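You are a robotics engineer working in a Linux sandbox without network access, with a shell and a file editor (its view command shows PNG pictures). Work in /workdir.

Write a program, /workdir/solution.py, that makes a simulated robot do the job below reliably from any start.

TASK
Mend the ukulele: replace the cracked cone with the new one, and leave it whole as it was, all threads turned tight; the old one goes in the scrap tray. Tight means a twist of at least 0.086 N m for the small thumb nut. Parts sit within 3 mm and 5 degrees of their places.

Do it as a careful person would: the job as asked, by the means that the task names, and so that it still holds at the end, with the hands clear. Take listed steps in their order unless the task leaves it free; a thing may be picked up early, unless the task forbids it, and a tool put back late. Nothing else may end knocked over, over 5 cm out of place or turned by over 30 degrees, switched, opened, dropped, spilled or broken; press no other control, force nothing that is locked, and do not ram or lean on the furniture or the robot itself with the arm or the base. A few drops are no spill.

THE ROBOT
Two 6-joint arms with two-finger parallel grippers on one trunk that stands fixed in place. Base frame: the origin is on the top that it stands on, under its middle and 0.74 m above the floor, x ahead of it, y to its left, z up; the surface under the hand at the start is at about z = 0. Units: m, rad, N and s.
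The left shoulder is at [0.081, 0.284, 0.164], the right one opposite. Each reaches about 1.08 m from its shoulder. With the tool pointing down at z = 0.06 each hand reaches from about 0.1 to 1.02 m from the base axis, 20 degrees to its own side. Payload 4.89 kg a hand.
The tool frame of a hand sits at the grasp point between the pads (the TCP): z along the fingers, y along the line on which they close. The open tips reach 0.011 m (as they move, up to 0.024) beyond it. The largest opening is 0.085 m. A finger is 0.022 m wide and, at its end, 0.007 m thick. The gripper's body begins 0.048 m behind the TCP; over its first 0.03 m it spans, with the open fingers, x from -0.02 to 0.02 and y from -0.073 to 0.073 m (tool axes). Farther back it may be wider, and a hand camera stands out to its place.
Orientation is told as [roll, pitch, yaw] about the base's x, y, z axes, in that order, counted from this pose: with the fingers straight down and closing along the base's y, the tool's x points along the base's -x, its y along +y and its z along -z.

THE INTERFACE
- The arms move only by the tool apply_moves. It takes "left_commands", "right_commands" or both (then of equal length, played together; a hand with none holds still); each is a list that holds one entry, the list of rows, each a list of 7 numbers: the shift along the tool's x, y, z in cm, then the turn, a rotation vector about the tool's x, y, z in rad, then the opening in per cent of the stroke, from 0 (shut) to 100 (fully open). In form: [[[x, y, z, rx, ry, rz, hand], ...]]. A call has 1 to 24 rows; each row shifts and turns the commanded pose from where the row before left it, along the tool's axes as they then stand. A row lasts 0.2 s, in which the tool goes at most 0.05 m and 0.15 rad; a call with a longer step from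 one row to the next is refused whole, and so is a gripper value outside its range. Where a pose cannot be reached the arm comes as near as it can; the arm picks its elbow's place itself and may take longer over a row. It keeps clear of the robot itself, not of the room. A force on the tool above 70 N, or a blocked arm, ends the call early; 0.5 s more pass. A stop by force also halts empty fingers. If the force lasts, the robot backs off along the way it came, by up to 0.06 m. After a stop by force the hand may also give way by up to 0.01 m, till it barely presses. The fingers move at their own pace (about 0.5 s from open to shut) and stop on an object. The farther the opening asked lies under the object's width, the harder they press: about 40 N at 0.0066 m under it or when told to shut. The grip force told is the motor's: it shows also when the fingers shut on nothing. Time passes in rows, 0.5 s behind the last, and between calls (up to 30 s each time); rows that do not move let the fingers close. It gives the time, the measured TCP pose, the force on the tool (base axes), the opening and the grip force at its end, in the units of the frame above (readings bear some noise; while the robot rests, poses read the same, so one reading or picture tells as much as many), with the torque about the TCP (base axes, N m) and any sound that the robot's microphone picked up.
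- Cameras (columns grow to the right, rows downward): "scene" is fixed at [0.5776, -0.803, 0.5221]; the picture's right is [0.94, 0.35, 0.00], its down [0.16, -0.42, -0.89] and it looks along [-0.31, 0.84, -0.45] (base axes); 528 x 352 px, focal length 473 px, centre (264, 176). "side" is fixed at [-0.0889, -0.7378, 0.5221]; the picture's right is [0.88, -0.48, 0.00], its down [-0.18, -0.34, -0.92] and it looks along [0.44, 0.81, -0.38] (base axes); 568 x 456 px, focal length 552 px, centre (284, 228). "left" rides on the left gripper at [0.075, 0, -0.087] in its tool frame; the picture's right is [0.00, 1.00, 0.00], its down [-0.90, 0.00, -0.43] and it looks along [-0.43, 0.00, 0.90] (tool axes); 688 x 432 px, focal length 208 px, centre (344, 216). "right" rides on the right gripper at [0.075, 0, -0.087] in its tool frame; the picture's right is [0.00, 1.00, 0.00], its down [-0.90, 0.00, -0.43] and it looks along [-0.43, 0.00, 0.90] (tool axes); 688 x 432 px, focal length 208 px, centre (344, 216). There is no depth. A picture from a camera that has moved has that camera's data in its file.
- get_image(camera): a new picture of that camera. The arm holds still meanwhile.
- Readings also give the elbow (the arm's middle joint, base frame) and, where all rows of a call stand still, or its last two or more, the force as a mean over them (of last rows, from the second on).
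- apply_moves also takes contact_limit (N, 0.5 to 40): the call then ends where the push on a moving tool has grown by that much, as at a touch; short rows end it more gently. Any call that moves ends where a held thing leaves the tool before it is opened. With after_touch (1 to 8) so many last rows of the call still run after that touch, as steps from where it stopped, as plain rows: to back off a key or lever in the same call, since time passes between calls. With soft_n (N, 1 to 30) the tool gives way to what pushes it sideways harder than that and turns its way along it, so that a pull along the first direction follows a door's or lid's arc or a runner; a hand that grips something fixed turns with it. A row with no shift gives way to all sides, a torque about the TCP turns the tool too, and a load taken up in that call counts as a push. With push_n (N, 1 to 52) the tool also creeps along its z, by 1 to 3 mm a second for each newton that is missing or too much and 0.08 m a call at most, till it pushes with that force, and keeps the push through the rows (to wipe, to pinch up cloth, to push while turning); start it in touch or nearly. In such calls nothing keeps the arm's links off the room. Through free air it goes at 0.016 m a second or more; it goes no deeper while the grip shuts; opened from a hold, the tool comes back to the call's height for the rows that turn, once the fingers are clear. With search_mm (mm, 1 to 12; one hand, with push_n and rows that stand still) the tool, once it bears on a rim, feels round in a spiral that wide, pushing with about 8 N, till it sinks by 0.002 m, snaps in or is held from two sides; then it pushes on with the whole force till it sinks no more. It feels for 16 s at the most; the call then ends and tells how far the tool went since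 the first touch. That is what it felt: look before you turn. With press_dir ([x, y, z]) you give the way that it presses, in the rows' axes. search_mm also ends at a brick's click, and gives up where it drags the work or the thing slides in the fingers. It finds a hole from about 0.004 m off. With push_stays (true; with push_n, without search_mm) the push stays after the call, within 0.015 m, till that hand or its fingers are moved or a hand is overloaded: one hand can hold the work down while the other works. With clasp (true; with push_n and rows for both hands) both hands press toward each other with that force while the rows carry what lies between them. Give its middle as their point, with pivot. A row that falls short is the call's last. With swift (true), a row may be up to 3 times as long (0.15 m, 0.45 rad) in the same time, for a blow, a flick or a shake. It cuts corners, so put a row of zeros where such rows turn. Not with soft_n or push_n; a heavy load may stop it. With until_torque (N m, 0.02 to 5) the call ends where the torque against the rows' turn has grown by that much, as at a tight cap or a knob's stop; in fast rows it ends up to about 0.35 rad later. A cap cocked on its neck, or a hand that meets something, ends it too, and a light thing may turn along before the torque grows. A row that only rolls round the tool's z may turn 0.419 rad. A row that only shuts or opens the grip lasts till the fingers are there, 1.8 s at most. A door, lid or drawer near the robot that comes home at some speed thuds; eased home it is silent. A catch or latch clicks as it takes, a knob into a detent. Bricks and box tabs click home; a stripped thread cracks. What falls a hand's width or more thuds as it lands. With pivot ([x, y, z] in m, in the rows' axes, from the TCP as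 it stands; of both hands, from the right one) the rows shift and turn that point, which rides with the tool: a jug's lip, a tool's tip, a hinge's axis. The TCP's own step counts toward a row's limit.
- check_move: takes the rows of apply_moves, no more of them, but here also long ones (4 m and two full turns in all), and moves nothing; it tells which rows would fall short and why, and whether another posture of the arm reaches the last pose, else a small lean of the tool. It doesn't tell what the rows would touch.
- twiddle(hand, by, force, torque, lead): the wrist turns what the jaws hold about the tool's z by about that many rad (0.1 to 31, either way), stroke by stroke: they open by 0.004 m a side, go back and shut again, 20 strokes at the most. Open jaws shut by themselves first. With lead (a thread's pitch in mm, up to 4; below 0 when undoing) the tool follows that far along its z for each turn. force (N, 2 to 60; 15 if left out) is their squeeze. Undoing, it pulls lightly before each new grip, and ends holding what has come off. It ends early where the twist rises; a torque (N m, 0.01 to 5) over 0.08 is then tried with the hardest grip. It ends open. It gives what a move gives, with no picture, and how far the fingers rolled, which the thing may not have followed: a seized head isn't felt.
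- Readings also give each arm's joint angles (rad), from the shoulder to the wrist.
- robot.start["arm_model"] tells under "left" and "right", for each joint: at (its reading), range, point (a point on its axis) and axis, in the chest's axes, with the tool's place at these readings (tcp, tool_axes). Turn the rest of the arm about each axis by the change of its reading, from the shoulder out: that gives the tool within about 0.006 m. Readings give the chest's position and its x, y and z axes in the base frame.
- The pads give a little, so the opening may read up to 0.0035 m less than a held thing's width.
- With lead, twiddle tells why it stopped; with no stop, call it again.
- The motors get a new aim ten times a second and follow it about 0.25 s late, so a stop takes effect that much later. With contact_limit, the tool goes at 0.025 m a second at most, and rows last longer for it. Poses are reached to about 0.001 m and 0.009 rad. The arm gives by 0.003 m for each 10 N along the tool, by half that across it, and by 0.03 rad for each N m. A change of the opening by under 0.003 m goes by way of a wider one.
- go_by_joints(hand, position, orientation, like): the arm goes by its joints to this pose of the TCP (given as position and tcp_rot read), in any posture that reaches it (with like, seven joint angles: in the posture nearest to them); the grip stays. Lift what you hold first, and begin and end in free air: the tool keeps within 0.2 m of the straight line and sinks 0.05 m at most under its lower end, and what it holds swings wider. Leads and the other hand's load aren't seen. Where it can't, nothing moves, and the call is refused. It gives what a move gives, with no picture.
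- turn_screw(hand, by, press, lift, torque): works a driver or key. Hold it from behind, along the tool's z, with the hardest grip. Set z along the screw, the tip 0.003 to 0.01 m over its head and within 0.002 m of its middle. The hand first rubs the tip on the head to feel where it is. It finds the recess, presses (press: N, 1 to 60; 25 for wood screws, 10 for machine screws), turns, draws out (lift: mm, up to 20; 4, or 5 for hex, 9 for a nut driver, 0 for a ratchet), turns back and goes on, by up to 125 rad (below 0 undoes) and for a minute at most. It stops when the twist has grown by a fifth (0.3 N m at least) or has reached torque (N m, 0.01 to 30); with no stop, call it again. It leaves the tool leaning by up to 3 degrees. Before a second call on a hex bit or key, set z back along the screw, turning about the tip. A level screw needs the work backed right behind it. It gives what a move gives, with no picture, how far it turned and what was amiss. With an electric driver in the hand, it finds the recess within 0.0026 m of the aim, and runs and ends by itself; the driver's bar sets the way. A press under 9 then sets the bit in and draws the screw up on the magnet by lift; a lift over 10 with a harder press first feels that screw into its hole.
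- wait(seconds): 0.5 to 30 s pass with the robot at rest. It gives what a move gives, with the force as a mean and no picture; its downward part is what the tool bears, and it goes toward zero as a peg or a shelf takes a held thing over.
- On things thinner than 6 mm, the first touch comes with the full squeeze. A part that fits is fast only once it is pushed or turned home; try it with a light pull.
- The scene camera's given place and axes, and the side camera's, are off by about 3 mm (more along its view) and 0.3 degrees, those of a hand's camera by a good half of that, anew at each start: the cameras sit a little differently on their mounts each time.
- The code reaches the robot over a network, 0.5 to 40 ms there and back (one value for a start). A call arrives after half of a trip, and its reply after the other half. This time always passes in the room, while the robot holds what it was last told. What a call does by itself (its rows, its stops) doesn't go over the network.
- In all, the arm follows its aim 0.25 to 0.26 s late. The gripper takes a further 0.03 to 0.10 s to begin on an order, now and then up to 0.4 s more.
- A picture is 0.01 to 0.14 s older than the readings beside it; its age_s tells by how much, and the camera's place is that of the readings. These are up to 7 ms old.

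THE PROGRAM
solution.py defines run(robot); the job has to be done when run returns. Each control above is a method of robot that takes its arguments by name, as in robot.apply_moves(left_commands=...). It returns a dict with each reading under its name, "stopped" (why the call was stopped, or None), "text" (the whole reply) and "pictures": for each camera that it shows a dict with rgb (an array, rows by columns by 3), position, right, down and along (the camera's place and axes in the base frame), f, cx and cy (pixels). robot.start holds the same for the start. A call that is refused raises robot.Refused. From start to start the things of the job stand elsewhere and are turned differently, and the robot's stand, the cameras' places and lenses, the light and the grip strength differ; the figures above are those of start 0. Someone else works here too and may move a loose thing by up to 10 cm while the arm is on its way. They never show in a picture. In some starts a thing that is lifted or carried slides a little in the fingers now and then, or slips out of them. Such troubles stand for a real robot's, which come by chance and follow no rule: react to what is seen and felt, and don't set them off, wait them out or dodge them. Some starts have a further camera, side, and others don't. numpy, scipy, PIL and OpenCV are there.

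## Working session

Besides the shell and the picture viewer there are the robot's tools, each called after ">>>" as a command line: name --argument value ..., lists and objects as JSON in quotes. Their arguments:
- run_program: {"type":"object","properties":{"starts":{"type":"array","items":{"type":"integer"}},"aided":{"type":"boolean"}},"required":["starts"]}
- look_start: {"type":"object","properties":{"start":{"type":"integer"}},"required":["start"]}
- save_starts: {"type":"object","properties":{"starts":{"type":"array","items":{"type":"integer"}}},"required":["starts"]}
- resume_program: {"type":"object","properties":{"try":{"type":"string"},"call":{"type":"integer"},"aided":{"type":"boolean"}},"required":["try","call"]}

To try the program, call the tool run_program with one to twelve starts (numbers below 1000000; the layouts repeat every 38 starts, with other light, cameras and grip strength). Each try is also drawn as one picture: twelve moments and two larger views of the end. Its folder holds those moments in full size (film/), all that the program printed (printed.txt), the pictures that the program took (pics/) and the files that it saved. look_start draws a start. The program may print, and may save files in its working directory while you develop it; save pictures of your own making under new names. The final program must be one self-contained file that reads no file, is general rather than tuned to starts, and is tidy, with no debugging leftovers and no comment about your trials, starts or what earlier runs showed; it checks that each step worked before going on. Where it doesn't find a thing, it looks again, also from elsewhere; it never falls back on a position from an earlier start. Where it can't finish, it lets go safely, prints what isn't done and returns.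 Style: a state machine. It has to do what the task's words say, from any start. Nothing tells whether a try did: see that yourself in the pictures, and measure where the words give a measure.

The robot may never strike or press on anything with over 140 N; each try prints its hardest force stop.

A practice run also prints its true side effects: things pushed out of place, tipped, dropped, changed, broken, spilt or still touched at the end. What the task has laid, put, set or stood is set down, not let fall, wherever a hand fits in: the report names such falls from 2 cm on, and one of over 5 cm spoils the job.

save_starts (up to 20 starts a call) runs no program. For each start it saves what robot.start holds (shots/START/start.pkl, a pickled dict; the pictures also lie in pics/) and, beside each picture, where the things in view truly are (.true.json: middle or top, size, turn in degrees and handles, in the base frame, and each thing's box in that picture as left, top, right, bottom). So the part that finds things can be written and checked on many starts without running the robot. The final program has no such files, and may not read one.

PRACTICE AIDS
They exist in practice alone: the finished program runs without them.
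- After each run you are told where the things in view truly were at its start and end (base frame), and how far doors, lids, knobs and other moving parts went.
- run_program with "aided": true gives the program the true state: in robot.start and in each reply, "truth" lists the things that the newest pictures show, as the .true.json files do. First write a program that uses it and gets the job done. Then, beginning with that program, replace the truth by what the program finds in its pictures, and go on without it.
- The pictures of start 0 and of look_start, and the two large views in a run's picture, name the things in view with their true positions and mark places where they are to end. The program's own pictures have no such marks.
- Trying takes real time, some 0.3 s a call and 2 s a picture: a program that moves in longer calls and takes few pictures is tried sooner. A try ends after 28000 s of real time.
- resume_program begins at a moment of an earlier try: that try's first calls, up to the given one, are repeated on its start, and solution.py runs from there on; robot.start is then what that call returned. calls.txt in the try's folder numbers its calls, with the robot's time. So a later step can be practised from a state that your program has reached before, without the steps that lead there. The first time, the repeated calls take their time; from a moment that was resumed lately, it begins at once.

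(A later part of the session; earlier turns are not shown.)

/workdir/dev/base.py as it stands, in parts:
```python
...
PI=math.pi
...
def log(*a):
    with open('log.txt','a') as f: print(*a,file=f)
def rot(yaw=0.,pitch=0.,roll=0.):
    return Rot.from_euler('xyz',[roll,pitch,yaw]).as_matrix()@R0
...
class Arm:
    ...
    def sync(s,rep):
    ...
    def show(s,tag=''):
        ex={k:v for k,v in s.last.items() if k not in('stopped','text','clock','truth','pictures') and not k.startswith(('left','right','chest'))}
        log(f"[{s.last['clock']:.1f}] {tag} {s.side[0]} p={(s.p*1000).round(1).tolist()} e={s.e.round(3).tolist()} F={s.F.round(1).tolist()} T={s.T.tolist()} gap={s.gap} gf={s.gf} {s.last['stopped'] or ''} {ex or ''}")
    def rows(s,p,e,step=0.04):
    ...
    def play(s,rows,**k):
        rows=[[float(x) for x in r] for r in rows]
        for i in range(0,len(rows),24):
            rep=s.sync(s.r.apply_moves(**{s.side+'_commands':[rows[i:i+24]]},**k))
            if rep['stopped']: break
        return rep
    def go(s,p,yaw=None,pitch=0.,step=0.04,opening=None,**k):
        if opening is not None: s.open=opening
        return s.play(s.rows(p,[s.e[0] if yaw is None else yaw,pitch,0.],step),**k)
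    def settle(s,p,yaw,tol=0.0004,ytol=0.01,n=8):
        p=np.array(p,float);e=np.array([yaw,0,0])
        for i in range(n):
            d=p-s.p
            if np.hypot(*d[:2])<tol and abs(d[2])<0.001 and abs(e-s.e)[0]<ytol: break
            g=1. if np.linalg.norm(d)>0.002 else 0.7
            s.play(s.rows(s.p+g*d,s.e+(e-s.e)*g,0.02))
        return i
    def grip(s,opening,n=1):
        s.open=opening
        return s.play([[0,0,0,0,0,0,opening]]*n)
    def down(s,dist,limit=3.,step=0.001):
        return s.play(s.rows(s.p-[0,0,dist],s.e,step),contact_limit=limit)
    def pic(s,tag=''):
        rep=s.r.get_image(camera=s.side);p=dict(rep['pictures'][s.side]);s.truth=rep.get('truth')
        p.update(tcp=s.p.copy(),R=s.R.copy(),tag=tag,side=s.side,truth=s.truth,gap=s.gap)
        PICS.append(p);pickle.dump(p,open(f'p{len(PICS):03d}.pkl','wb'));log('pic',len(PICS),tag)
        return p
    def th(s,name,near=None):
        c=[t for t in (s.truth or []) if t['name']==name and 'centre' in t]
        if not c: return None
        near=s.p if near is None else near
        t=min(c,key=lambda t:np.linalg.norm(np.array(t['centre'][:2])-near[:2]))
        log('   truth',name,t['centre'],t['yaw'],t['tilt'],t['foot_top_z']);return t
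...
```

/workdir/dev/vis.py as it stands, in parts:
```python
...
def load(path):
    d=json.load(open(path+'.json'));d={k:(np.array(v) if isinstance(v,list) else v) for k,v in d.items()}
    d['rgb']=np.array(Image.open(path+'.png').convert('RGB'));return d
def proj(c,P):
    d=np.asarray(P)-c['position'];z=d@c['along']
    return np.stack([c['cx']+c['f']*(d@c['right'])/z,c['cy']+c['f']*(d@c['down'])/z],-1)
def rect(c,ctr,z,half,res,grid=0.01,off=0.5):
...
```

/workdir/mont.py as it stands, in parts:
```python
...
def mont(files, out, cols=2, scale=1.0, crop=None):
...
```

```bash
cd /workdir; cut -c1-220 runs/006_start0/log.txt | grep -v '^pic'
```

```text
[3.9] park r p=[252.3, -520.1, 450.4] e=[0.0, -0.005, 0.002] F=[0.8, 0.2, -0.7] T=[0.03, 0.02, 0.01] gap=0.0854 gf=0.0  
   truth small thumb nut [0.307, 0.064, 0.086] -90.0 0 [0.078, 0.093]
[17.2] at nut l p=[307.3, 64.2, 112.6] e=[0.002, 0.0, -0.003] F=[-0.2, -0.6, -0.5] T=[0.03, -0.05, 0.0] gap=0.0299 gf=0.1  
[80.6] tw l p=[306.9, 64.1, 114.1] e=[1.913, 0.003, 0.005] F=[0.0, -0.1, 0.1] T=[-0.02, 0.01, -0.01] gap=0.0275 gf=0.0  {'fingers rolled': -14.486, 'strokes': 6}
[151.5] tw l p=[306.1, 64.5, 115.8] e=[1.923, 0.005, -0.004] F=[-0.0, 0.2, -0.0] T=[0.0, 0.01, 0.0] gap=0.0275 gf=0.1  {'fingers rolled': -15.708, 'strokes': 6}
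[193.9] tw l p=[305.6, 64.8, 121.7] e=[1.922, 0.002, -0.005] F=[0.1, 0.0, 0.0] T=[0.01, 0.01, -0.01] gap=0.0179 gf=39.4 it has come off its thread and is still held {'fingers rolled': -9.425, 'strokes': 4}
   truth small thumb nut [0.306, 0.064, 0.095] 21.0 0 [0.087, 0.103]
   truth small thumb nut [0.306, 0.066, 0.119] -89.0 1 [0.111, 0.126]
[203.1] set l p=[305.0, -134.3, 107.4] e=[-0.004, -0.002, -0.002] F=[-0.2, -0.3, 1.1] T=[0.0, 0.0, -0.03] gap=0.0179 gf=39.8 stopped in row 10 (left hand): the force on the tool changed by as much as was asked; the comma
   truth small thumb nut [0.304, -0.134, 0.081] -90.0 0 [0.073, 0.088]
   truth small thumb nut [0.373, -0.071, 0.083] -90.0 0 [0.075, 0.09]
[208.3] at nut l p=[372.9, -71.1, 103.4] e=[-0.003, 0.004, -0.002] F=[-0.5, 0.1, -0.1] T=[0.01, -0.01, 0.02] gap=0.0295 gf=0.0  
[282.0] tw l p=[372.2, -71.5, 105.9] e=[1.904, 0.004, -0.014] F=[0.0, -0.0, 0.1] T=[0.03, -0.01, -0.03] gap=0.0275 gf=0.1  {'fingers rolled': -17.628, 'strokes': 7}
[351.8] tw l p=[372.7, -71.3, 106.9] e=[1.902, 0.0, 0.0] F=[-0.1, -0.2, -0.0] T=[0.03, 0.03, -0.04] gap=0.0275 gf=0.1  {'fingers rolled': -15.708, 'strokes': 6}
[380.8] tw l p=[372.3, -70.4, 112.5] e=[1.899, -0.005, 0.0] F=[-0.6, -0.6, -0.2] T=[0.02, 0.05, 0.02] gap=0.0179 gf=39.8 it has come off its thread and is still held {'fingers rolled': -6.283, 'strokes': 3}
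   truth small thumb nut [0.373, -0.071, 0.092] 20.0 0 [0.084, 0.099]
   truth small thumb nut [0.373, -0.073, 0.124] -89.0 1 [0.116, 0.132]
[390.4] set l p=[354.7, -126.5, 101.3] e=[-0.004, 0.005, -0.002] F=[0.9, 0.0, 1.0] T=[0.03, 0.01, 0.0] gap=0.0179 gf=40.1 stopped in row 16 (left hand): the force on the tool changed by as much as was asked; the commande
   truth small thumb nut [0.354, -0.127, 0.081] -89.0 0 [0.073, 0.088]
   truth small thumb nut [0.24, -0.072, 0.083] -90.0 0 [0.075, 0.09]
[398.8] at nut l p=[240.1, -71.9, 103.9] e=[0.003, -0.003, -0.002] F=[-0.8, 0.0, -0.8] T=[0.0, 0.0, -0.03] gap=0.0295 gf=0.1  
[470.8] tw l p=[240.2, -71.3, 105.9] e=[1.747, 0.006, -0.009] F=[-0.0, -0.1, -0.1] T=[0.03, 0.0, 0.0] gap=0.0278 gf=0.1  {'fingers rolled': -17.453, 'strokes': 7}
[542.3] tw l p=[239.7, -70.8, 106.9] e=[1.75, -0.007, -0.007] F=[-0.0, -0.2, -0.1] T=[-0.01, -0.01, 0.01] gap=0.0278 gf=0.0  {'fingers rolled': -15.708, 'strokes': 6}
[571.7] tw l p=[239.9, -70.6, 112.2] e=[1.756, -0.011, 0.0] F=[0.6, 0.0, -0.8] T=[0.01, -0.01, 0.05] gap=0.0179 gf=39.5 it has come off its thread and is still held {'fingers rolled': -6.283, 'strokes': 3}
   truth small thumb nut [0.24, -0.071, 0.091] 11.0 1 [0.084, 0.099]
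   truth small thumb nut [0.241, -0.074, 0.122] -89.0 1 [0.115, 0.13]
[581.1] set l p=[258.8, -126.5, 101.5] e=[-0.005, 0.0, -0.002] F=[-0.4, 0.7, 0.3] T=[-0.03, 0.01, -0.02] gap=0.0179 gf=39.6 stopped in row 16 (left hand): the force on the tool changed by as much as was asked; the comman
   truth small thumb nut [0.258, -0.127, 0.081] -90.0 0 [0.073, 0.088]
   truth tailpiece [0.306, 0.065, 0.081] -90.0 0 [0.075, 0.087]
[593.7] tail l p=[306.0, 50.1, 98.2] e=[-1.573, 0.0, 0.002] F=[-1.7, -0.1, 0.7] T=[0.0, 0.01, 0.09] gap=0.034 gf=39.7  
[595.1]  l p=[306.3, 51.1, 108.4] e=[-1.576, 0.0, 0.005] F=[0.2, 0.5, -0.2] T=[0.03, -0.01, -0.01] gap=0.034 gf=40.2  
   truth tailpiece [0.308, 0.068, 0.127] -90.0 0 [0.12, 0.133]
[602.4] set l p=[365.1, -184.1, 96.4] e=[-1.576, 0.002, 0.003] F=[0.4, -0.2, -0.2] T=[-0.01, -0.07, -0.01] gap=0.034 gf=40.0 stopped in row 16 (left hand): the force on the tool changed by as much as was asked; the comma
   truth tailpiece [0.365, -0.169, 0.079] -90.0 0 [0.073, 0.085]
   truth cover plate [0.307, -0.019, 0.086] -90.0 0 [0.073, 0.1]
[615.2] plate l p=[307.2, -18.4, 115.4] e=[0.0, 0.005, 0.0] F=[0.1, -0.2, 0.5] T=[0.14, 0.19, -0.06] gap=0.0159 gf=40.1  
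[616.8]  l p=[306.8, -19.7, 127.3] e=[0.002, -0.005, -0.004] F=[0.0, -0.6, -1.4] T=[-0.05, 0.0, 0.03] gap=0.0159 gf=39.3  
   truth cover plate [0.306, -0.02, 0.13] -90.0 0 [0.117, 0.144]
[625.4] set l p=[197.9, -49.9, 135.6] e=[0.002, 0.002, 0.004] F=[0.3, -0.2, -1.3] T=[0.03, 0.03, 0.03] gap=0.0159 gf=39.5  
   truth cover plate [0.133, -0.064, 0.053] -83.0 27 [-0.012, 0.117]
   truth biscuit bridge [0.306, -0.019, 0.077] -90.0 0 [0.066, 0.088]
[642.8] bisc l p=[306.8, -20.1, 104.6] e=[0.0, -0.002, -0.004] F=[0.2, -0.3, 0.3] T=[0.0, 0.04, 0.02] gap=0.0042 gf=35.9  
[644.2]  l p=[306.9, -20.8, 116.1] e=[0.0, 0.002, 0.005] F=[-0.3, 0.1, 0.1] T=[-0.01, 0.03, -0.02] gap=0.0042 gf=36.0  
   truth biscuit bridge [0.303, -0.02, 0.119] -90.0 0 [0.108, 0.13]
   truth cracked cone [0.306, -0.02, 0.059] -90.0 0 [0.045, 0.072]
[649.6] set l p=[248.8, -170.8, 112.0] e=[0.0, -0.005, 0.0] F=[1.1, 0.3, 0.6] T=[-0.01, -0.02, 0.0] gap=0.0042 gf=35.8 stopped in row 9 (left hand): the force on the tool changed by as much as was asked; the commanded po
   truth biscuit bridge [0.248, -0.171, 0.084] -90.0 0 [0.073, 0.096]
   truth cracked cone [0.306, -0.02, 0.059] -90.0 0 [0.045, 0.072]
[662.1] cone l p=[305.2, -20.0, 89.1] e=[0.002, -0.003, 0.003] F=[0.6, 0.2, 0.4] T=[-0.05, 0.01, 0.02] gap=0.0403 gf=39.8  
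[663.5]  l p=[306.8, -19.2, 101.2] e=[0.0, 0.005, 0.0] F=[0.7, -0.1, -0.8] T=[-0.04, 0.01, -0.01] gap=0.0403 gf=40.3  
   truth cracked cone [0.306, -0.019, 0.122] -90.0 0 [0.108, 0.136]
   truth scrap tray [0.551, 0.222, 0.018] -78.0 0 [0.0, 0.035]
[673.0] set l p=[550.7, 221.1, 48.2] e=[0.0, -0.003, 0.0] F=[-0.4, -1.7, 1.0] T=[0.06, -0.03, -0.03] gap=0.0403 gf=40.2 stopped in row 16 (left hand): the force on the tool changed by as much as was asked; the commanded 
   truth cracked cone [0.551, 0.221, 0.018] -90.0 0 [0.004, 0.031]
```

```bash
cd /workdir; grep '^pic' runs/006_start0/log.txt | tr '\n' ';'; grep 'set l' runs/006_start0/log.txt | head -1; grep -A3 'plate l' runs/006_start1/log.txt | cut -c1-200;  grep 'set l' runs/006_start1/log.txt | sed -n 5p; cat >> dev/vis.py <<'E'
import pickle
def P(run,n): return pickle.load(open(f'/workdir/runs/{run}/p{n:03d}.pkl','rb'))
def sheet(ims,out='/tmp/a.png',cols=2,scale=1.0,crop=None):
    import sys; sys.path.insert(0,'/workdir')
    from mont import mont
    mont(ims,out,cols,scale,crop)
E
cat > /tmp/c.py <<'E'
import sys; sys.path.insert(0,'/workdir/dev')
from vis import *
sheet([P('006_start0',n)['rgb'] for n in (16,17,20,21,25,27,33,34,39)],cols=3,scale=1.3,crop=(144,40,544,360))
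E
python3 /tmp/c.py
```

```text
pic 1 over;pic 2 over;pic 3 nut;pic 4 off;pic 5 held;pic 6 parked;pic 7 nut;pic 8 off;pic 9 held;pic 10 parked;pic 11 nut;pic 12 off;pic 13 held;pic 14 parked;pic 15 tail;pic 16 tail held;pic 17 tail up;pic 18 tail parked;pic 19 plate;pic 20 plate held;pic 21 plate up;pic 22 plate up;pic 23 plate parked;pic 24 plate parked;pic 25 open;pic 26 open;pic 27 open;pic 28 open;pic 29 bisc held;pic 30 bisc up;pic 31 bisc parked;pic 32 bisc parked;pic 33 cone;pic 34 cone;pic 35 cone held;pic 36 cone up;pic 37 tray;pic 38 in tray;pic 39 well;pic 40 well;pic 41 well;[203.1] set l p=[305.0, -134.3, 107.4] e=[-0.004, -0.002, -0.002] F=[-0.2, -0.3, 1.1] T=[0.0, 0.0, -0.03] gap=0.0179 gf=39.8 stopped in row 10 (left hand): the force on the tool changed by as much as was asked; the commanded pose now lies on the row's line, as far along as the tool got {'stopped in row 10 (left hand)': "the force on the tool changed by as much as was asked; the commanded pose now lies on the row's line, as far along as the tool got"}
[596.6] plate l p=[354.1, 31.7, 115.4] e=[0.005, -0.004, 0.002] F=[-0.2, -0.3, 0.2] T=[0.07, 0.16, 0.01] gap=0.0161 gf=39.7  
pic 20 plate held
[598.1]  l p=[353.9, 31.8, 126.7] e=[0.005, 0.005, 0.002] F=[-0.1, 0.3, -2.3] T=[0.01, -0.01, 0.03] gap=0.0161 gf=39.6  
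pic 21 plate up
[606.9] set l p=[165.1, -20.5, 138.5] e=[0.007, 0.0, -0.003] F=[-0.2, -0.3, -1.9] T=[-0.02, 0.02, 0.03] gap=0.0161 gf=39.8  
```

View /tmp/a.png

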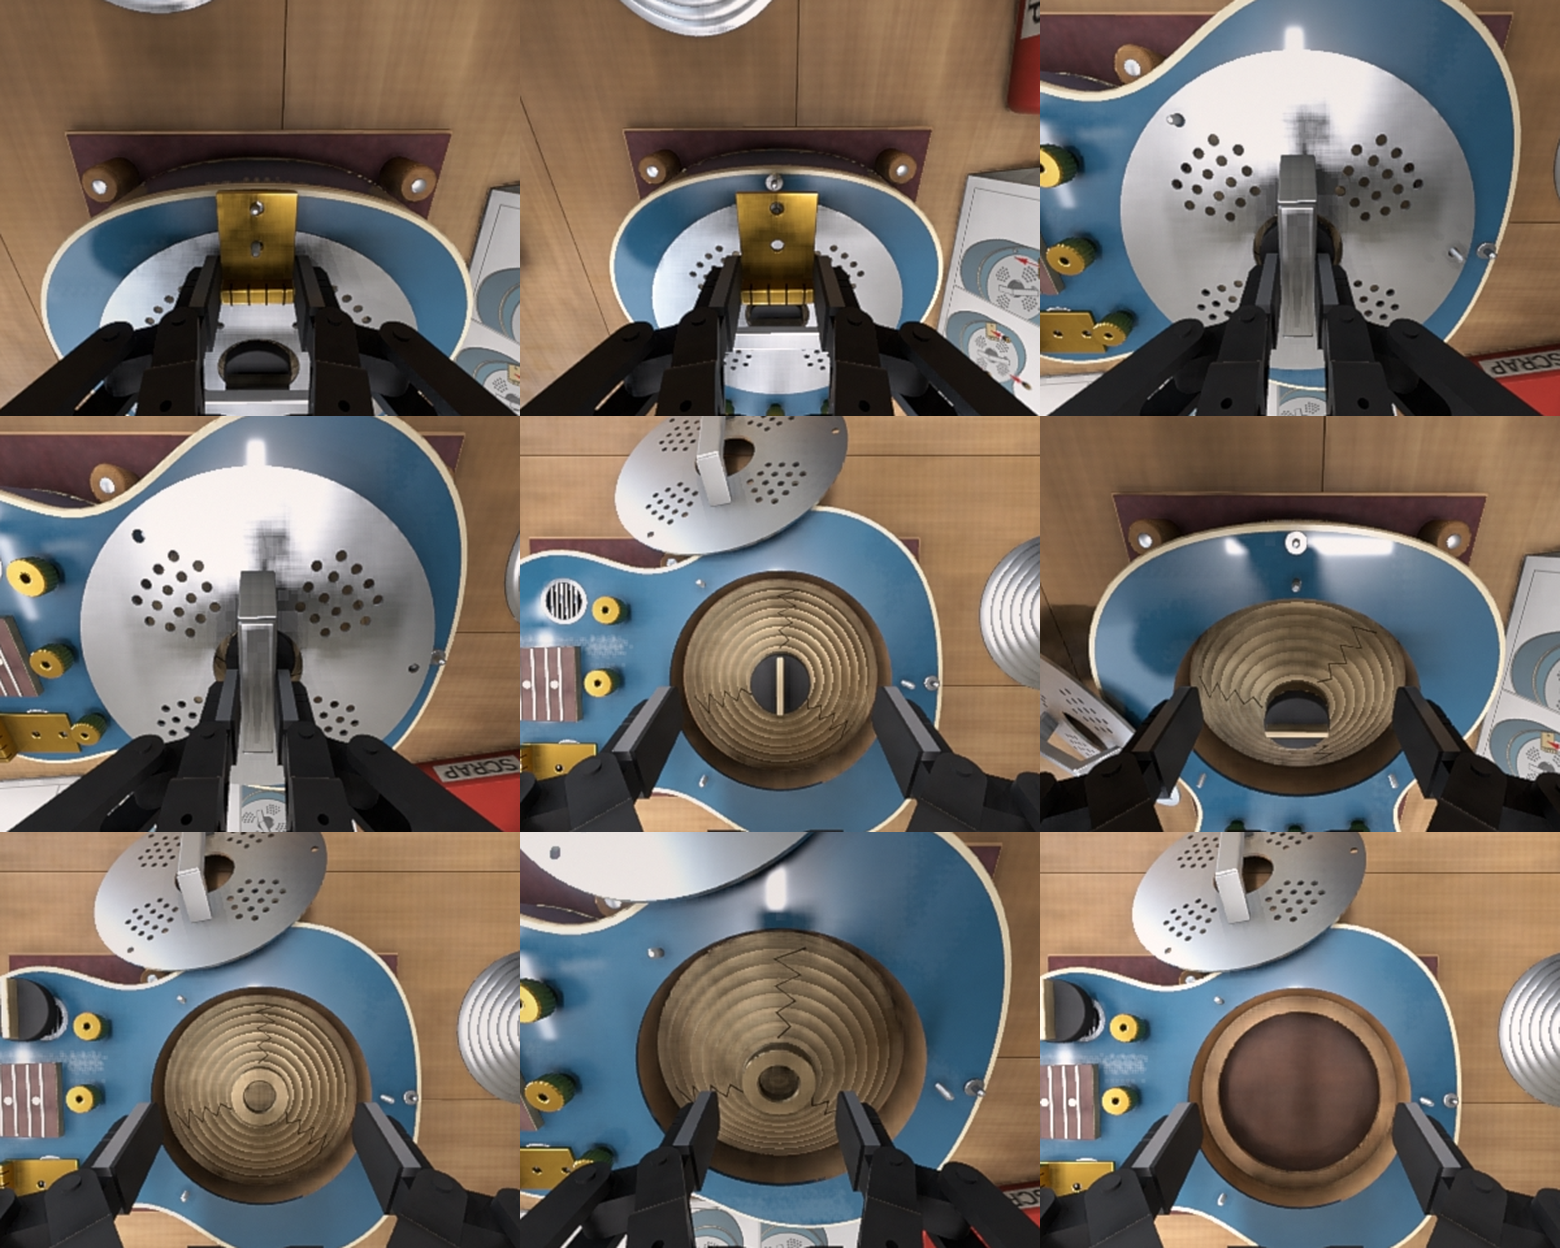

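```bash
cd /workdir; cat > /tmp/cal.py <<'E'
import sys; sys.path.insert(0,'/workdir/dev')
from vis import *
from scipy.optimize import least_squares
from scipy.spatial.transform import Rotation as Rot
q=np.array([(-58.6,-38.2),(-54.3,-27.5),(-52.5,-46),(-49.2,-35.7),(-45.8,-52.8),(-44.6,-24.3),(-43,-43),(-39,-32.4),(-38,-58.8),(-35.5,-49.5),(-34.6,-21.4),(-32.2,-39.2),(-28.5,-29),(-27.3,-54.5),(-24,-44.7),(-21,-34.8)])/1012
H=np.concatenate([q*s for s in((1,1),(1,-1),(-1,1),(-1,-1))])
def detect(c,ctr):
    res=0.0004;im=rect(c,ctr,0.075,0.08,res,0).astype(np.float32).mean(2)
    g=np.log(im+10);d=cv2.GaussianBlur(g,(0,0),8)-cv2.GaussianBlur(g,(0,0),3.5)
    ij=np.round((H+0.08)/res).astype(int);best=max(((np.minimum(d[ij[:,0]+a,ij[:,1]+b],0.3).sum(),a,b) for a in range(-12,13) for b in range(-12,13)))
    out=[]
    for k,(i,j) in enumerate(ij+best[1:]):
        w=im[i-10:i+11,j-10:j+11];Y,X=np.mgrid[-10:11,-10:11];cy=cx=0
        for it in range(4):
            r=np.hypot(Y-cy,X-cx);ring=(r>8)&(r<10.5);bg=np.median(w[ring]);fg=np.median(w[r<4])
            if bg<1.5*fg or w[ring].min()<0.6*bg: break
            m=np.clip((bg-w)/(bg-fg)*2-.5,0,1)*(r<8.5);cy=(m*Y).sum()/m.sum();cx=(m*X).sum()/m.sum()
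        else:
            out.append((k,proj(c,[ctr[0]+(i+cy)*res-.08,ctr[1]+(j+cx)*res-.08,.075]),np.sqrt(m.sum()/np.pi)*res))
    return out
def cam(c,x,base):
    if base=='cam': Rc=np.stack([c['right'],c['down'],c['along']],1);p=c['position']
    else:
        Rc=c['R']@np.array([[0,1,0],[-.9026,0,-.4305],[-.4305,0,.9026]]).T;p=c['tcp']+c['R']@[.075,0,-.087]
    R=Rc@Rot.from_rotvec(x[3:6]).as_matrix()
    return dict(c,position=p+Rc@x[:3],right=R[:,0],down=R[:,1],along=R[:,2])
if __name__=='__main__':
  for s,ctr in ((22,(.257,-.02)),(26,(.257,-.02)),(24,(.357,.03)),(3,(.307,-.02))):
    L=pickle.load(open(f'runs/005_start{s}/log.pkl','rb'))
    for side in('left','right'):
        cs=[dict(p,tcp=t,R=R) for a,t,R,p in L if a==side];ds=[detect(c,ctr) for c in cs]
        for base in('cam','tcp'):
            def f(x):
                R=Rot.from_rotvec([0,0,x[9]]).as_matrix();W=np.c_[H*x[10],np.zeros(64)]@R.T+x[6:9]+[*ctr,.075]
                return np.concatenate([(proj(cam(c,x,base),W[[k for k,_,_ in d]])-[u for _,u,_ in d]).ravel() for c,d in zip(cs,ds) if d]+[x[:3]/.02,x[3:6]/.03,[(x[8])/1e-5]])
            r=least_squares(f,np.r_[np.zeros(10),1.],x_scale=1e-3)
            print(s,side,base,[len(d) for d in ds],'rms',r.fun[:-7].std().round(3),(r.x[:10]*1000).round(2),r.x[10].round(4),np.mean([a[2] for d in ds for a in d]).round(5))
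E
python3 /tmp/cal.py
```

```text
22 left cam [11, 29, 57, 60] rms 0.182 [ 1.13 -1.1   0.44 -6.53  1.08  2.16 -0.52  0.21 -0.   -0.42] 0.9974 0.00238
22 left tcp [11, 29, 57, 60] rms 0.199 [ 1.01 -0.95 -1.19 -5.52  1.31  1.64  0.27  0.07 -0.   -0.65] 1.0055 0.00238
22 right cam [4, 4, 4, 17] rms 0.248 [ -1.8    1.5   -4.65   4.98   1.61 -11.31   0.44  -1.16   0.     7.5 ] 0.9947 0.00222
22 right tcp [4, 4, 4, 17] rms 0.243 [-2.49  0.29 -6.51 -0.7   4.97 -2.57 -0.24 -0.06  0.   -3.62] 1.0031 0.00222
26 left cam [47, 51, 58, 64] rms 0.217 [ 0.16 -0.3  -0.72 -5.38  4.59 -2.07  0.04  0.24  0.    3.86] 0.9969 0.00222
26 left tcp [47, 51, 58, 64] rms 0.219 [ 0.47 -0.07  1.06 -3.86  3.37  2.07 -0.16  0.02 -0.   -1.89] 0.9872 0.00222
26 right cam [15, 15, 16, 24] rms 0.184 [ 1.06  1.08  5.94  0.33 -1.16  4.31 -2.05  0.22 -0.   -0.38] 0.979 0.00254
26 right tcp [15, 15, 16, 24] rms 0.187 [ 1.44  0.85  4.85 -0.7  -2.6   6.38 -0.04 -0.11  0.   -3.1 ] 0.9839 0.00254
24 left cam [38, 55, 33, 61] rms 0.272 [ 0.26  2.39  0.1  -0.22  4.19  3.45  0.24 -0.51 -0.   -3.77] 0.9936 0.00224
24 left tcp [38, 55, 33, 61] rms 0.258 [ 0.4   1.83 -2.59 -2.92  3.59  6.23  0.04 -0.04  0.   -6.07] 1.0082 0.00224
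24 right cam [16, 13, 29, 26] rms 0.237 [-0.45 -0.01  3.9  -5.08 -0.61 -1.34  1.1   0.97 -0.   -4.05] 0.9938 0.00241
24 right tcp [16, 13, 29, 26] rms 0.215 [-0.21  0.3   4.72 -3.9  -2.75 -6.09  0.06 -0.05  0.    1.85] 0.9871 0.00241
3 left cam [55, 59, 58, 57] rms 0.239 [ 0.37  0.12  7.15 -2.36 -0.71 -3.32 -0.27 -0.07  0.    1.41] 0.9522 0.00226
3 left tcp [55, 59, 58, 57] rms 0.25 [ 1.14  0.01  9.44 -2.68 -4.99  6.46  0.07 -0.07  0.   -8.35] 0.9399 0.00226
3 right cam [20, 13, 33, 39] rms 0.216 [ 0.22 -2.54  3.57 -1.09  1.45 -0.59  2.2  -0.58 -0.   -0.66] 0.9847 0.00243
3 right tcp [20, 13, 33, 39] rms 0.2 [ 0.18 -2.28  2.68 -0.01  2.19  2.19 -0.03 -0.08 -0.   -2.36] 0.9886 0.00243
```

```bash
cd /workdir; cat > /tmp/c.py <<'E'
import sys; sys.path.insert(0,'/workdir/dev')
from vis import *
ims=[]
for s,ks in ((22,(0,1,3,4)),(26,(0,2,3,4)),(24,(1,3,4,6))):
    L=pickle.load(open(f'runs/005_start{s}/log.pkl','rb'))
    ims+=[L[k][3]['rgb'] for k in ks]
sheet(ims,cols=4,scale=1.1,crop=(164,20,524,340))
E
python3 /tmp/c.py
```

```text
(no output)
```

View /tmp/a.png

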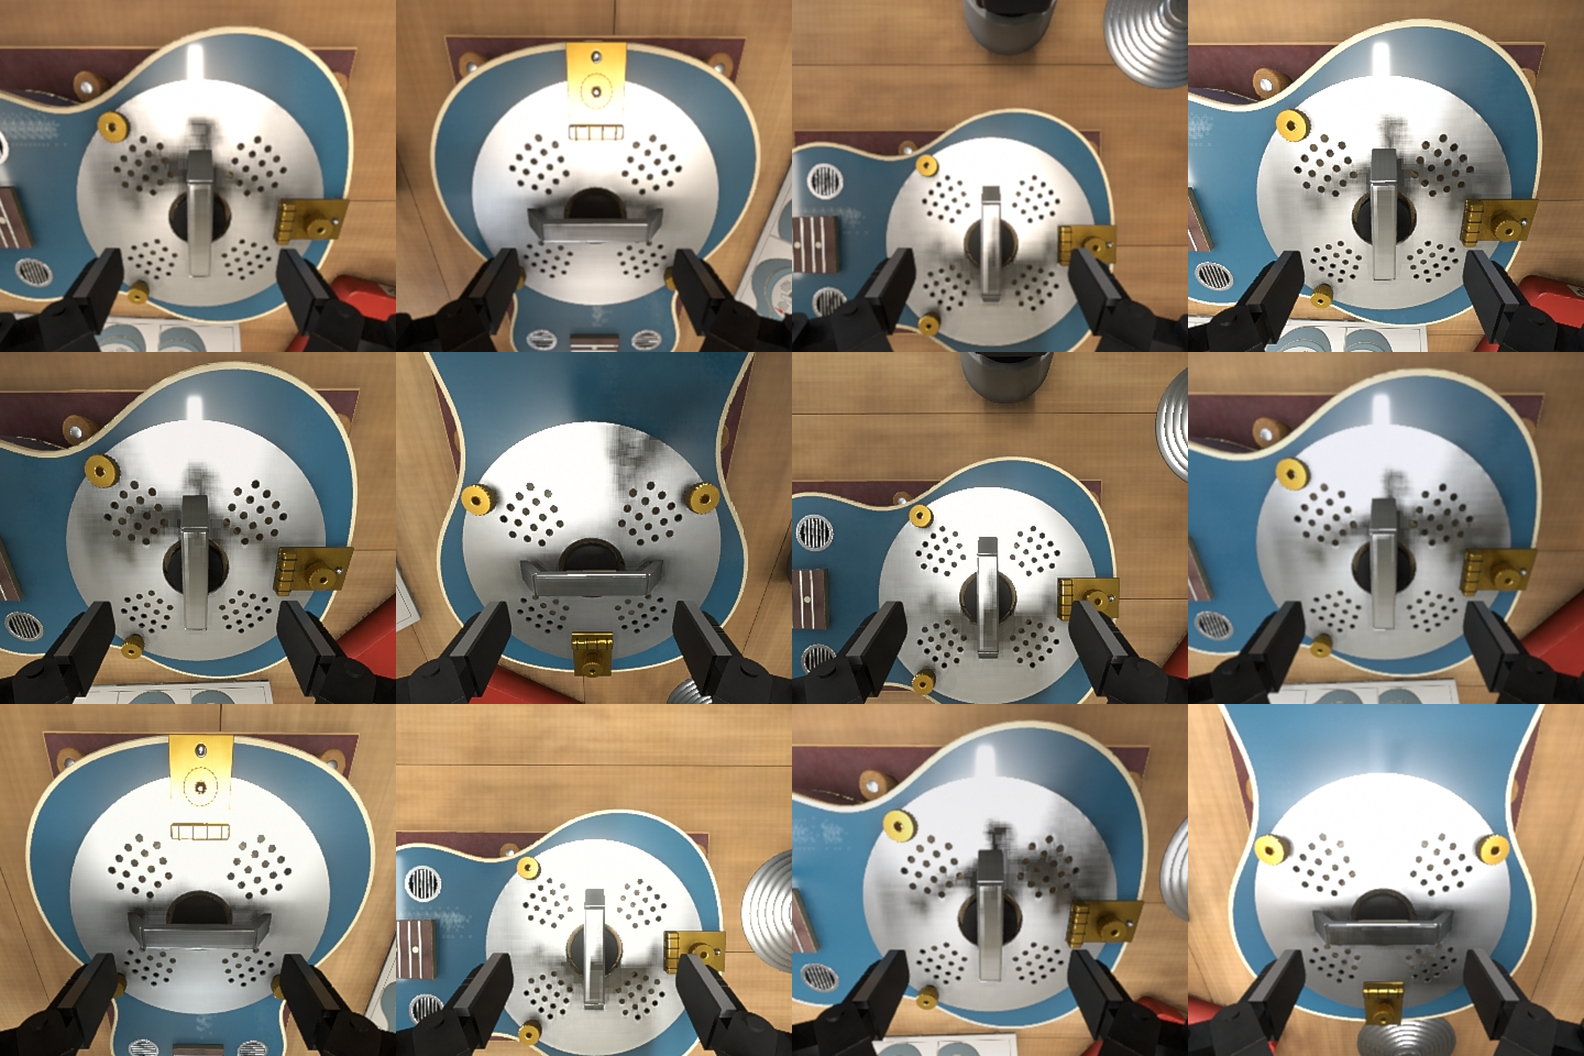

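```bash
cd /workdir; cat > /tmp/c.py <<'E'
import sys; sys.path.insert(0,'/workdir/dev')
from vis import *
r='006_start0'
def cr(n,x,y,w=80,h=80): return P(r,n)['rgb'][y-h//2:y+h//2,x-w//2:x+w//2]
sheet([cr(16,342,215),cr(17,342,215),cr(20,248,135),cr(21,250,135),cr(20,475,235),cr(27,342,155),cr(34,485,235),cr(34,248,135),cr(32,342,215),cr(30,344,255),cr(35,344,255),cr(5,344,255)],cols=4,scale=4.8)
sheet([rect(P(r,39),(0.306,-0.0195),0.073,(0.12,0.125),0.00032,0.02),rect(P(r,39),(0.306,-0.0195),0.045,(0.12,0.125),0.00032,0.02)],'/tmp/b.png')
E
python3 /tmp/c.py
```

```text
(no output)
```

View /tmp/a.png

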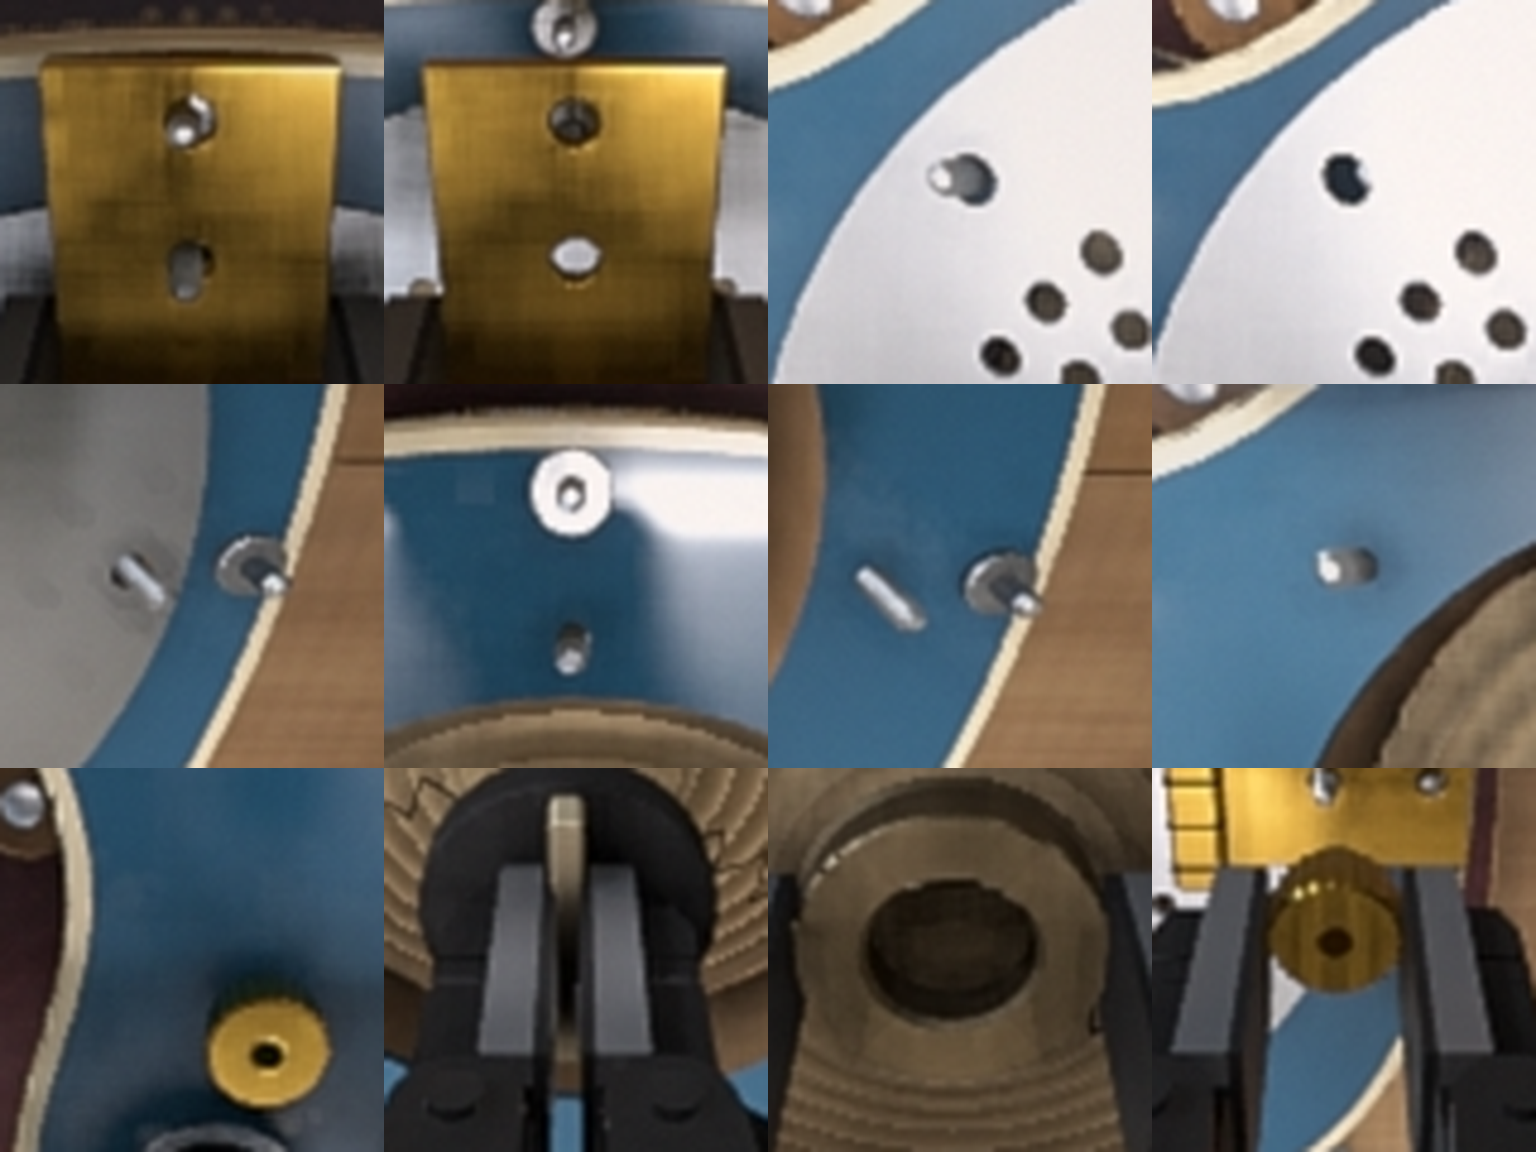

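View /tmp/b.png

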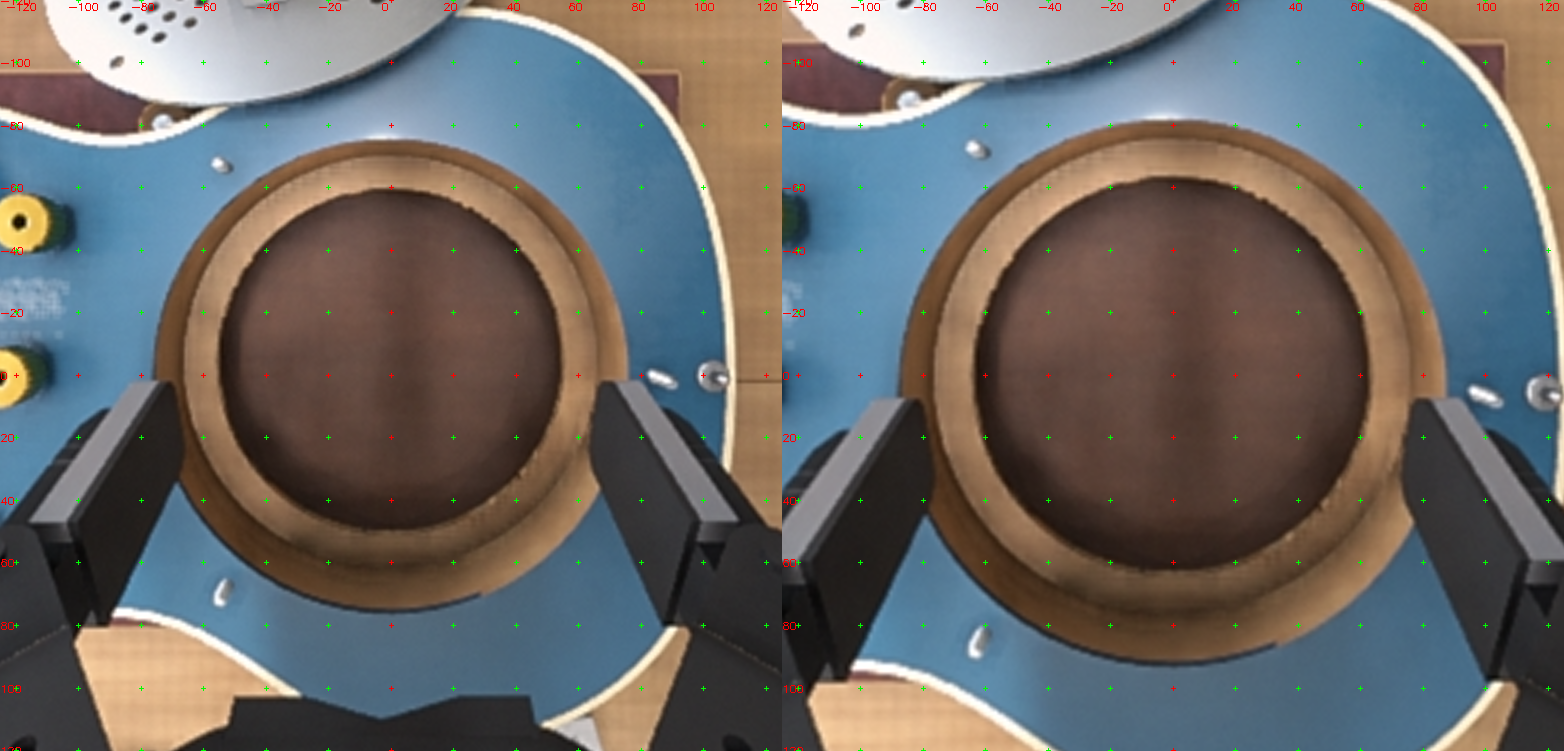

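```bash
cd /workdir; awk '$2>612 && $2<626' runs/006_start0/calls.txt; cat > dev/e5.py <<'E'
NUT='small thumb nut'
def run(robot):
    L=Arm(robot,'left');Rr=Arm(robot,'right');L.open=0
    c=np.array([0.3063,-0.0192,0.])
    V=lambda x,y,z: c+np.array([x,y,z])/1000
    seat=np.array([.3072,-.0184,.1154])
    def chk(A,p,R):
        d=A.R.T@(np.array(p)-A.p)*100;rv=Rot.from_matrix(A.R.T@R).as_rotvec()
        r=robot.check_move(**{A.side+'_commands':[[[*map(float,d),*map(float,rv),0.]]]});log(np.round(p,3),r['text'][:200])
    L.go(V(0,-200,170),0);L.show()
    for p in ((.087,-.22,.16),(.087,-.22,.045),(.05,-.22,.045),(.1,-.25,.045),(.087,-.16,.045)):
        for y in (0,-PI/2,PI/2): chk(L,p,rot(y))
    L.go(seat+[0,0,.05],0)
    for dx,dy in ((0,0),(1,0),(0,1.5),(-2,0),(0,-2.5),(3,0)):
        p=seat+[dx/1000,dy/1000,0]
        L.go(p+[0,0,.018]);L.settle(p+[0,0,.016],0,ytol=.004);L.show(f'hover {dx} {dy}')
        L.down(0.02,3);L.last['stopped']=L.last['stopped'] and 'stop';L.show('down')
        if L.p[2]>seat[2]+.002:
            L.play([[0,0,0,0,0,0,0]]*2,push_n=5,search_mm=4);L.show('search')
        L.pic('plate');L.th('cover plate');L.th('resonator ukulele');L.go(L.p+[0,0,.016],step=.004)
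    L.go(seat+[0,0,.018]);L.settle(seat+[0,0,.016],0,ytol=.004);L.down(0.02,3);L.show('down');L.grip(35);L.go(V(0,0,150));L.pic();L.th('cover plate')
    L.go(V(58,-165,140),-PI/2,opening=50);L.settle([.3651,-.1841,.11],-PI/2);L.settle([.3651,-.1841,.0964],-PI/2);L.grip(0,2);L.go(L.p+[0,0,.045]);L.go(V(0,69,145))
    seat=np.array([.3060,.0501,.0984])
    for dx,dy in ((0,0),(1,0),(0,1.5),(-2,0)):
        p=seat+[dx/1000,dy/1000,0]
        L.go(p+[0,0,.018]);L.settle(p+[0,0,.016],-PI/2,ytol=.006);L.show(f'hover {dx} {dy}')
        L.down(0.02,3);L.show('down')
        if L.p[2]>seat[2]+.002:
            L.play([[0,0,0,0,0,0,0]]*2,push_n=5,search_mm=4);L.show('search')
        L.pic('tail');L.th('tailpiece');L.go(L.p+[0,0,.016],step=.004)
    L.go(seat+[0,0,.018]);L.settle(seat+[0,0,.016],-PI/2);L.down(0.02,3);L.show('down');L.grip(50);L.go(L.p+[0,0,.04]);L.pic();L.th('tailpiece')
    L.go(V(-48,-108,140),0,opening=35);L.settle([.2588,-.1265,.115],0);L.settle([.2588,-.1265,.1015],0);L.grip(0,2);L.go(L.p+[0,0,.03]);L.pic();L.th(NUT)
    seat=np.array([.2401,-.0712,.1035])
    for dx,dy in ((1,0),(0,1.5),(-2.5,0),(0,0)):
        p=seat+[dx/1000,dy/1000,0]
        L.go(p+[0,0,.018]);L.settle(p+[0,0,.014],0);L.show(f'hover {dx} {dy}')
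        L.down(0.02,3);L.show('down');L.pic('nut');L.th(NUT)
        L.play([[0,0,0,0,0,0,0]]*2,push_n=5,search_mm=4);L.show('search');L.pic('nut');L.th(NUT)
        if (dx,dy)!=(0,0): L.go(L.p+[0,0,.012],step=.004)
    for k in range(5):
        L.sync(robot.twiddle(hand='left',by=25,lead=0.7,force=15,torque=0.12));L.show('tw');L.pic('tw');L.th(NUT)
        if L.last['stopped']: break
E
sed -i "s/{s.last\['stopped'\] or ''} {ex or ''}/{(s.last['stopped'] or '')[:150].replace('the force on the tool changed by as much as was asked','TOUCH').split('; the commanded')[0]} {ex or ''}/; s/not k.startswith(('left','right','chest'))/not k.startswith(('left_','right','chest','stopped','left joints'))/" dev/base.py; cat dev/base.py dev/e5.py > solution.py
```

```text
102 612.6 s apply_moves
103 613.3 s apply_moves
104 614.1 s apply_moves
105 615.2 s apply_moves
106 615.2 s get_image
107 616.8 s apply_moves
108 616.8 s get_image
109 617.6 s apply_moves
110 617.6 s get_image
111 619.0 s apply_moves
112 619.7 s apply_moves
113 620.5 s apply_moves
114 625.4 s apply_moves
```

>>> resume_program --try "runs/006_start0" --call 110 --aided true

```text
start 0: the program ran to its end; ended at 1009 s after 206 calls; force stops 0; side effects: none; picture: runs/007_start0/film.png
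truly, at the start (base frame, m): new cone middle [0.253, 0.242, 0.014], turned 71.0 degrees; biscuit bridge middle [0.307, -0.02, 0.077], turned -90.0 degrees; cover plate middle [0.307, -0.02, 0.086], turned -90.0 degrees; tailpiece middle [0.307, 0.064, 0.081], turned -90.0 degrees; small thumb nut middle [0.307, 0.064, 0.086], turned -90.0 degrees; small thumb nut middle [0.373, -0.072, 0.083], turned -90.0 degrees; small thumb nut middle [0.241, -0.072, 0.083], turned -90.0 degrees; cracked cone middle [0.307, -0.02, 0.059], turned -90.0 degrees; scrap tray top [0.551, 0.222, 0.004], turned -78.0 degrees; leaflet middle [0.583, -0.13, 0.133], turned -84.0 degrees; scrap tray middle [0.551, 0.222, 0.018], turned -78.0 degrees; resonator ukulele middle [0.307, -0.218, 0.047], turned -90.0 degrees
truly, at the end (base frame, m): new cone middle [0.253, 0.242, 0.014], turned 71.0 degrees; biscuit bridge middle [0.303, -0.018, 0.077], turned -89.0 degrees; cover plate middle [0.304, -0.017, 0.086], turned -89.0 degrees; tailpiece middle [0.306, 0.06, 0.089], turned -88.0 degrees; small thumb nut middle [0.303, -0.132, 0.081], turned -89.0 degrees; small thumb nut middle [0.352, -0.124, 0.081], turned -89.0 degrees; small thumb nut middle [0.238, -0.071, 0.083], turned -97.0 degrees; cracked cone middle [0.303, -0.018, 0.059], turned -89.0 degrees; scrap tray top [0.551, 0.222, 0.004], turned -78.0 degrees; resonator ukulele middle [0.307, -0.215, 0.047], turned -89.0 degrees; leaflet middle [0.583, -0.13, 0.133], turned -84.0 degrees; scrap tray middle [0.551, 0.222, 0.018], turned -78.0 degrees
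```

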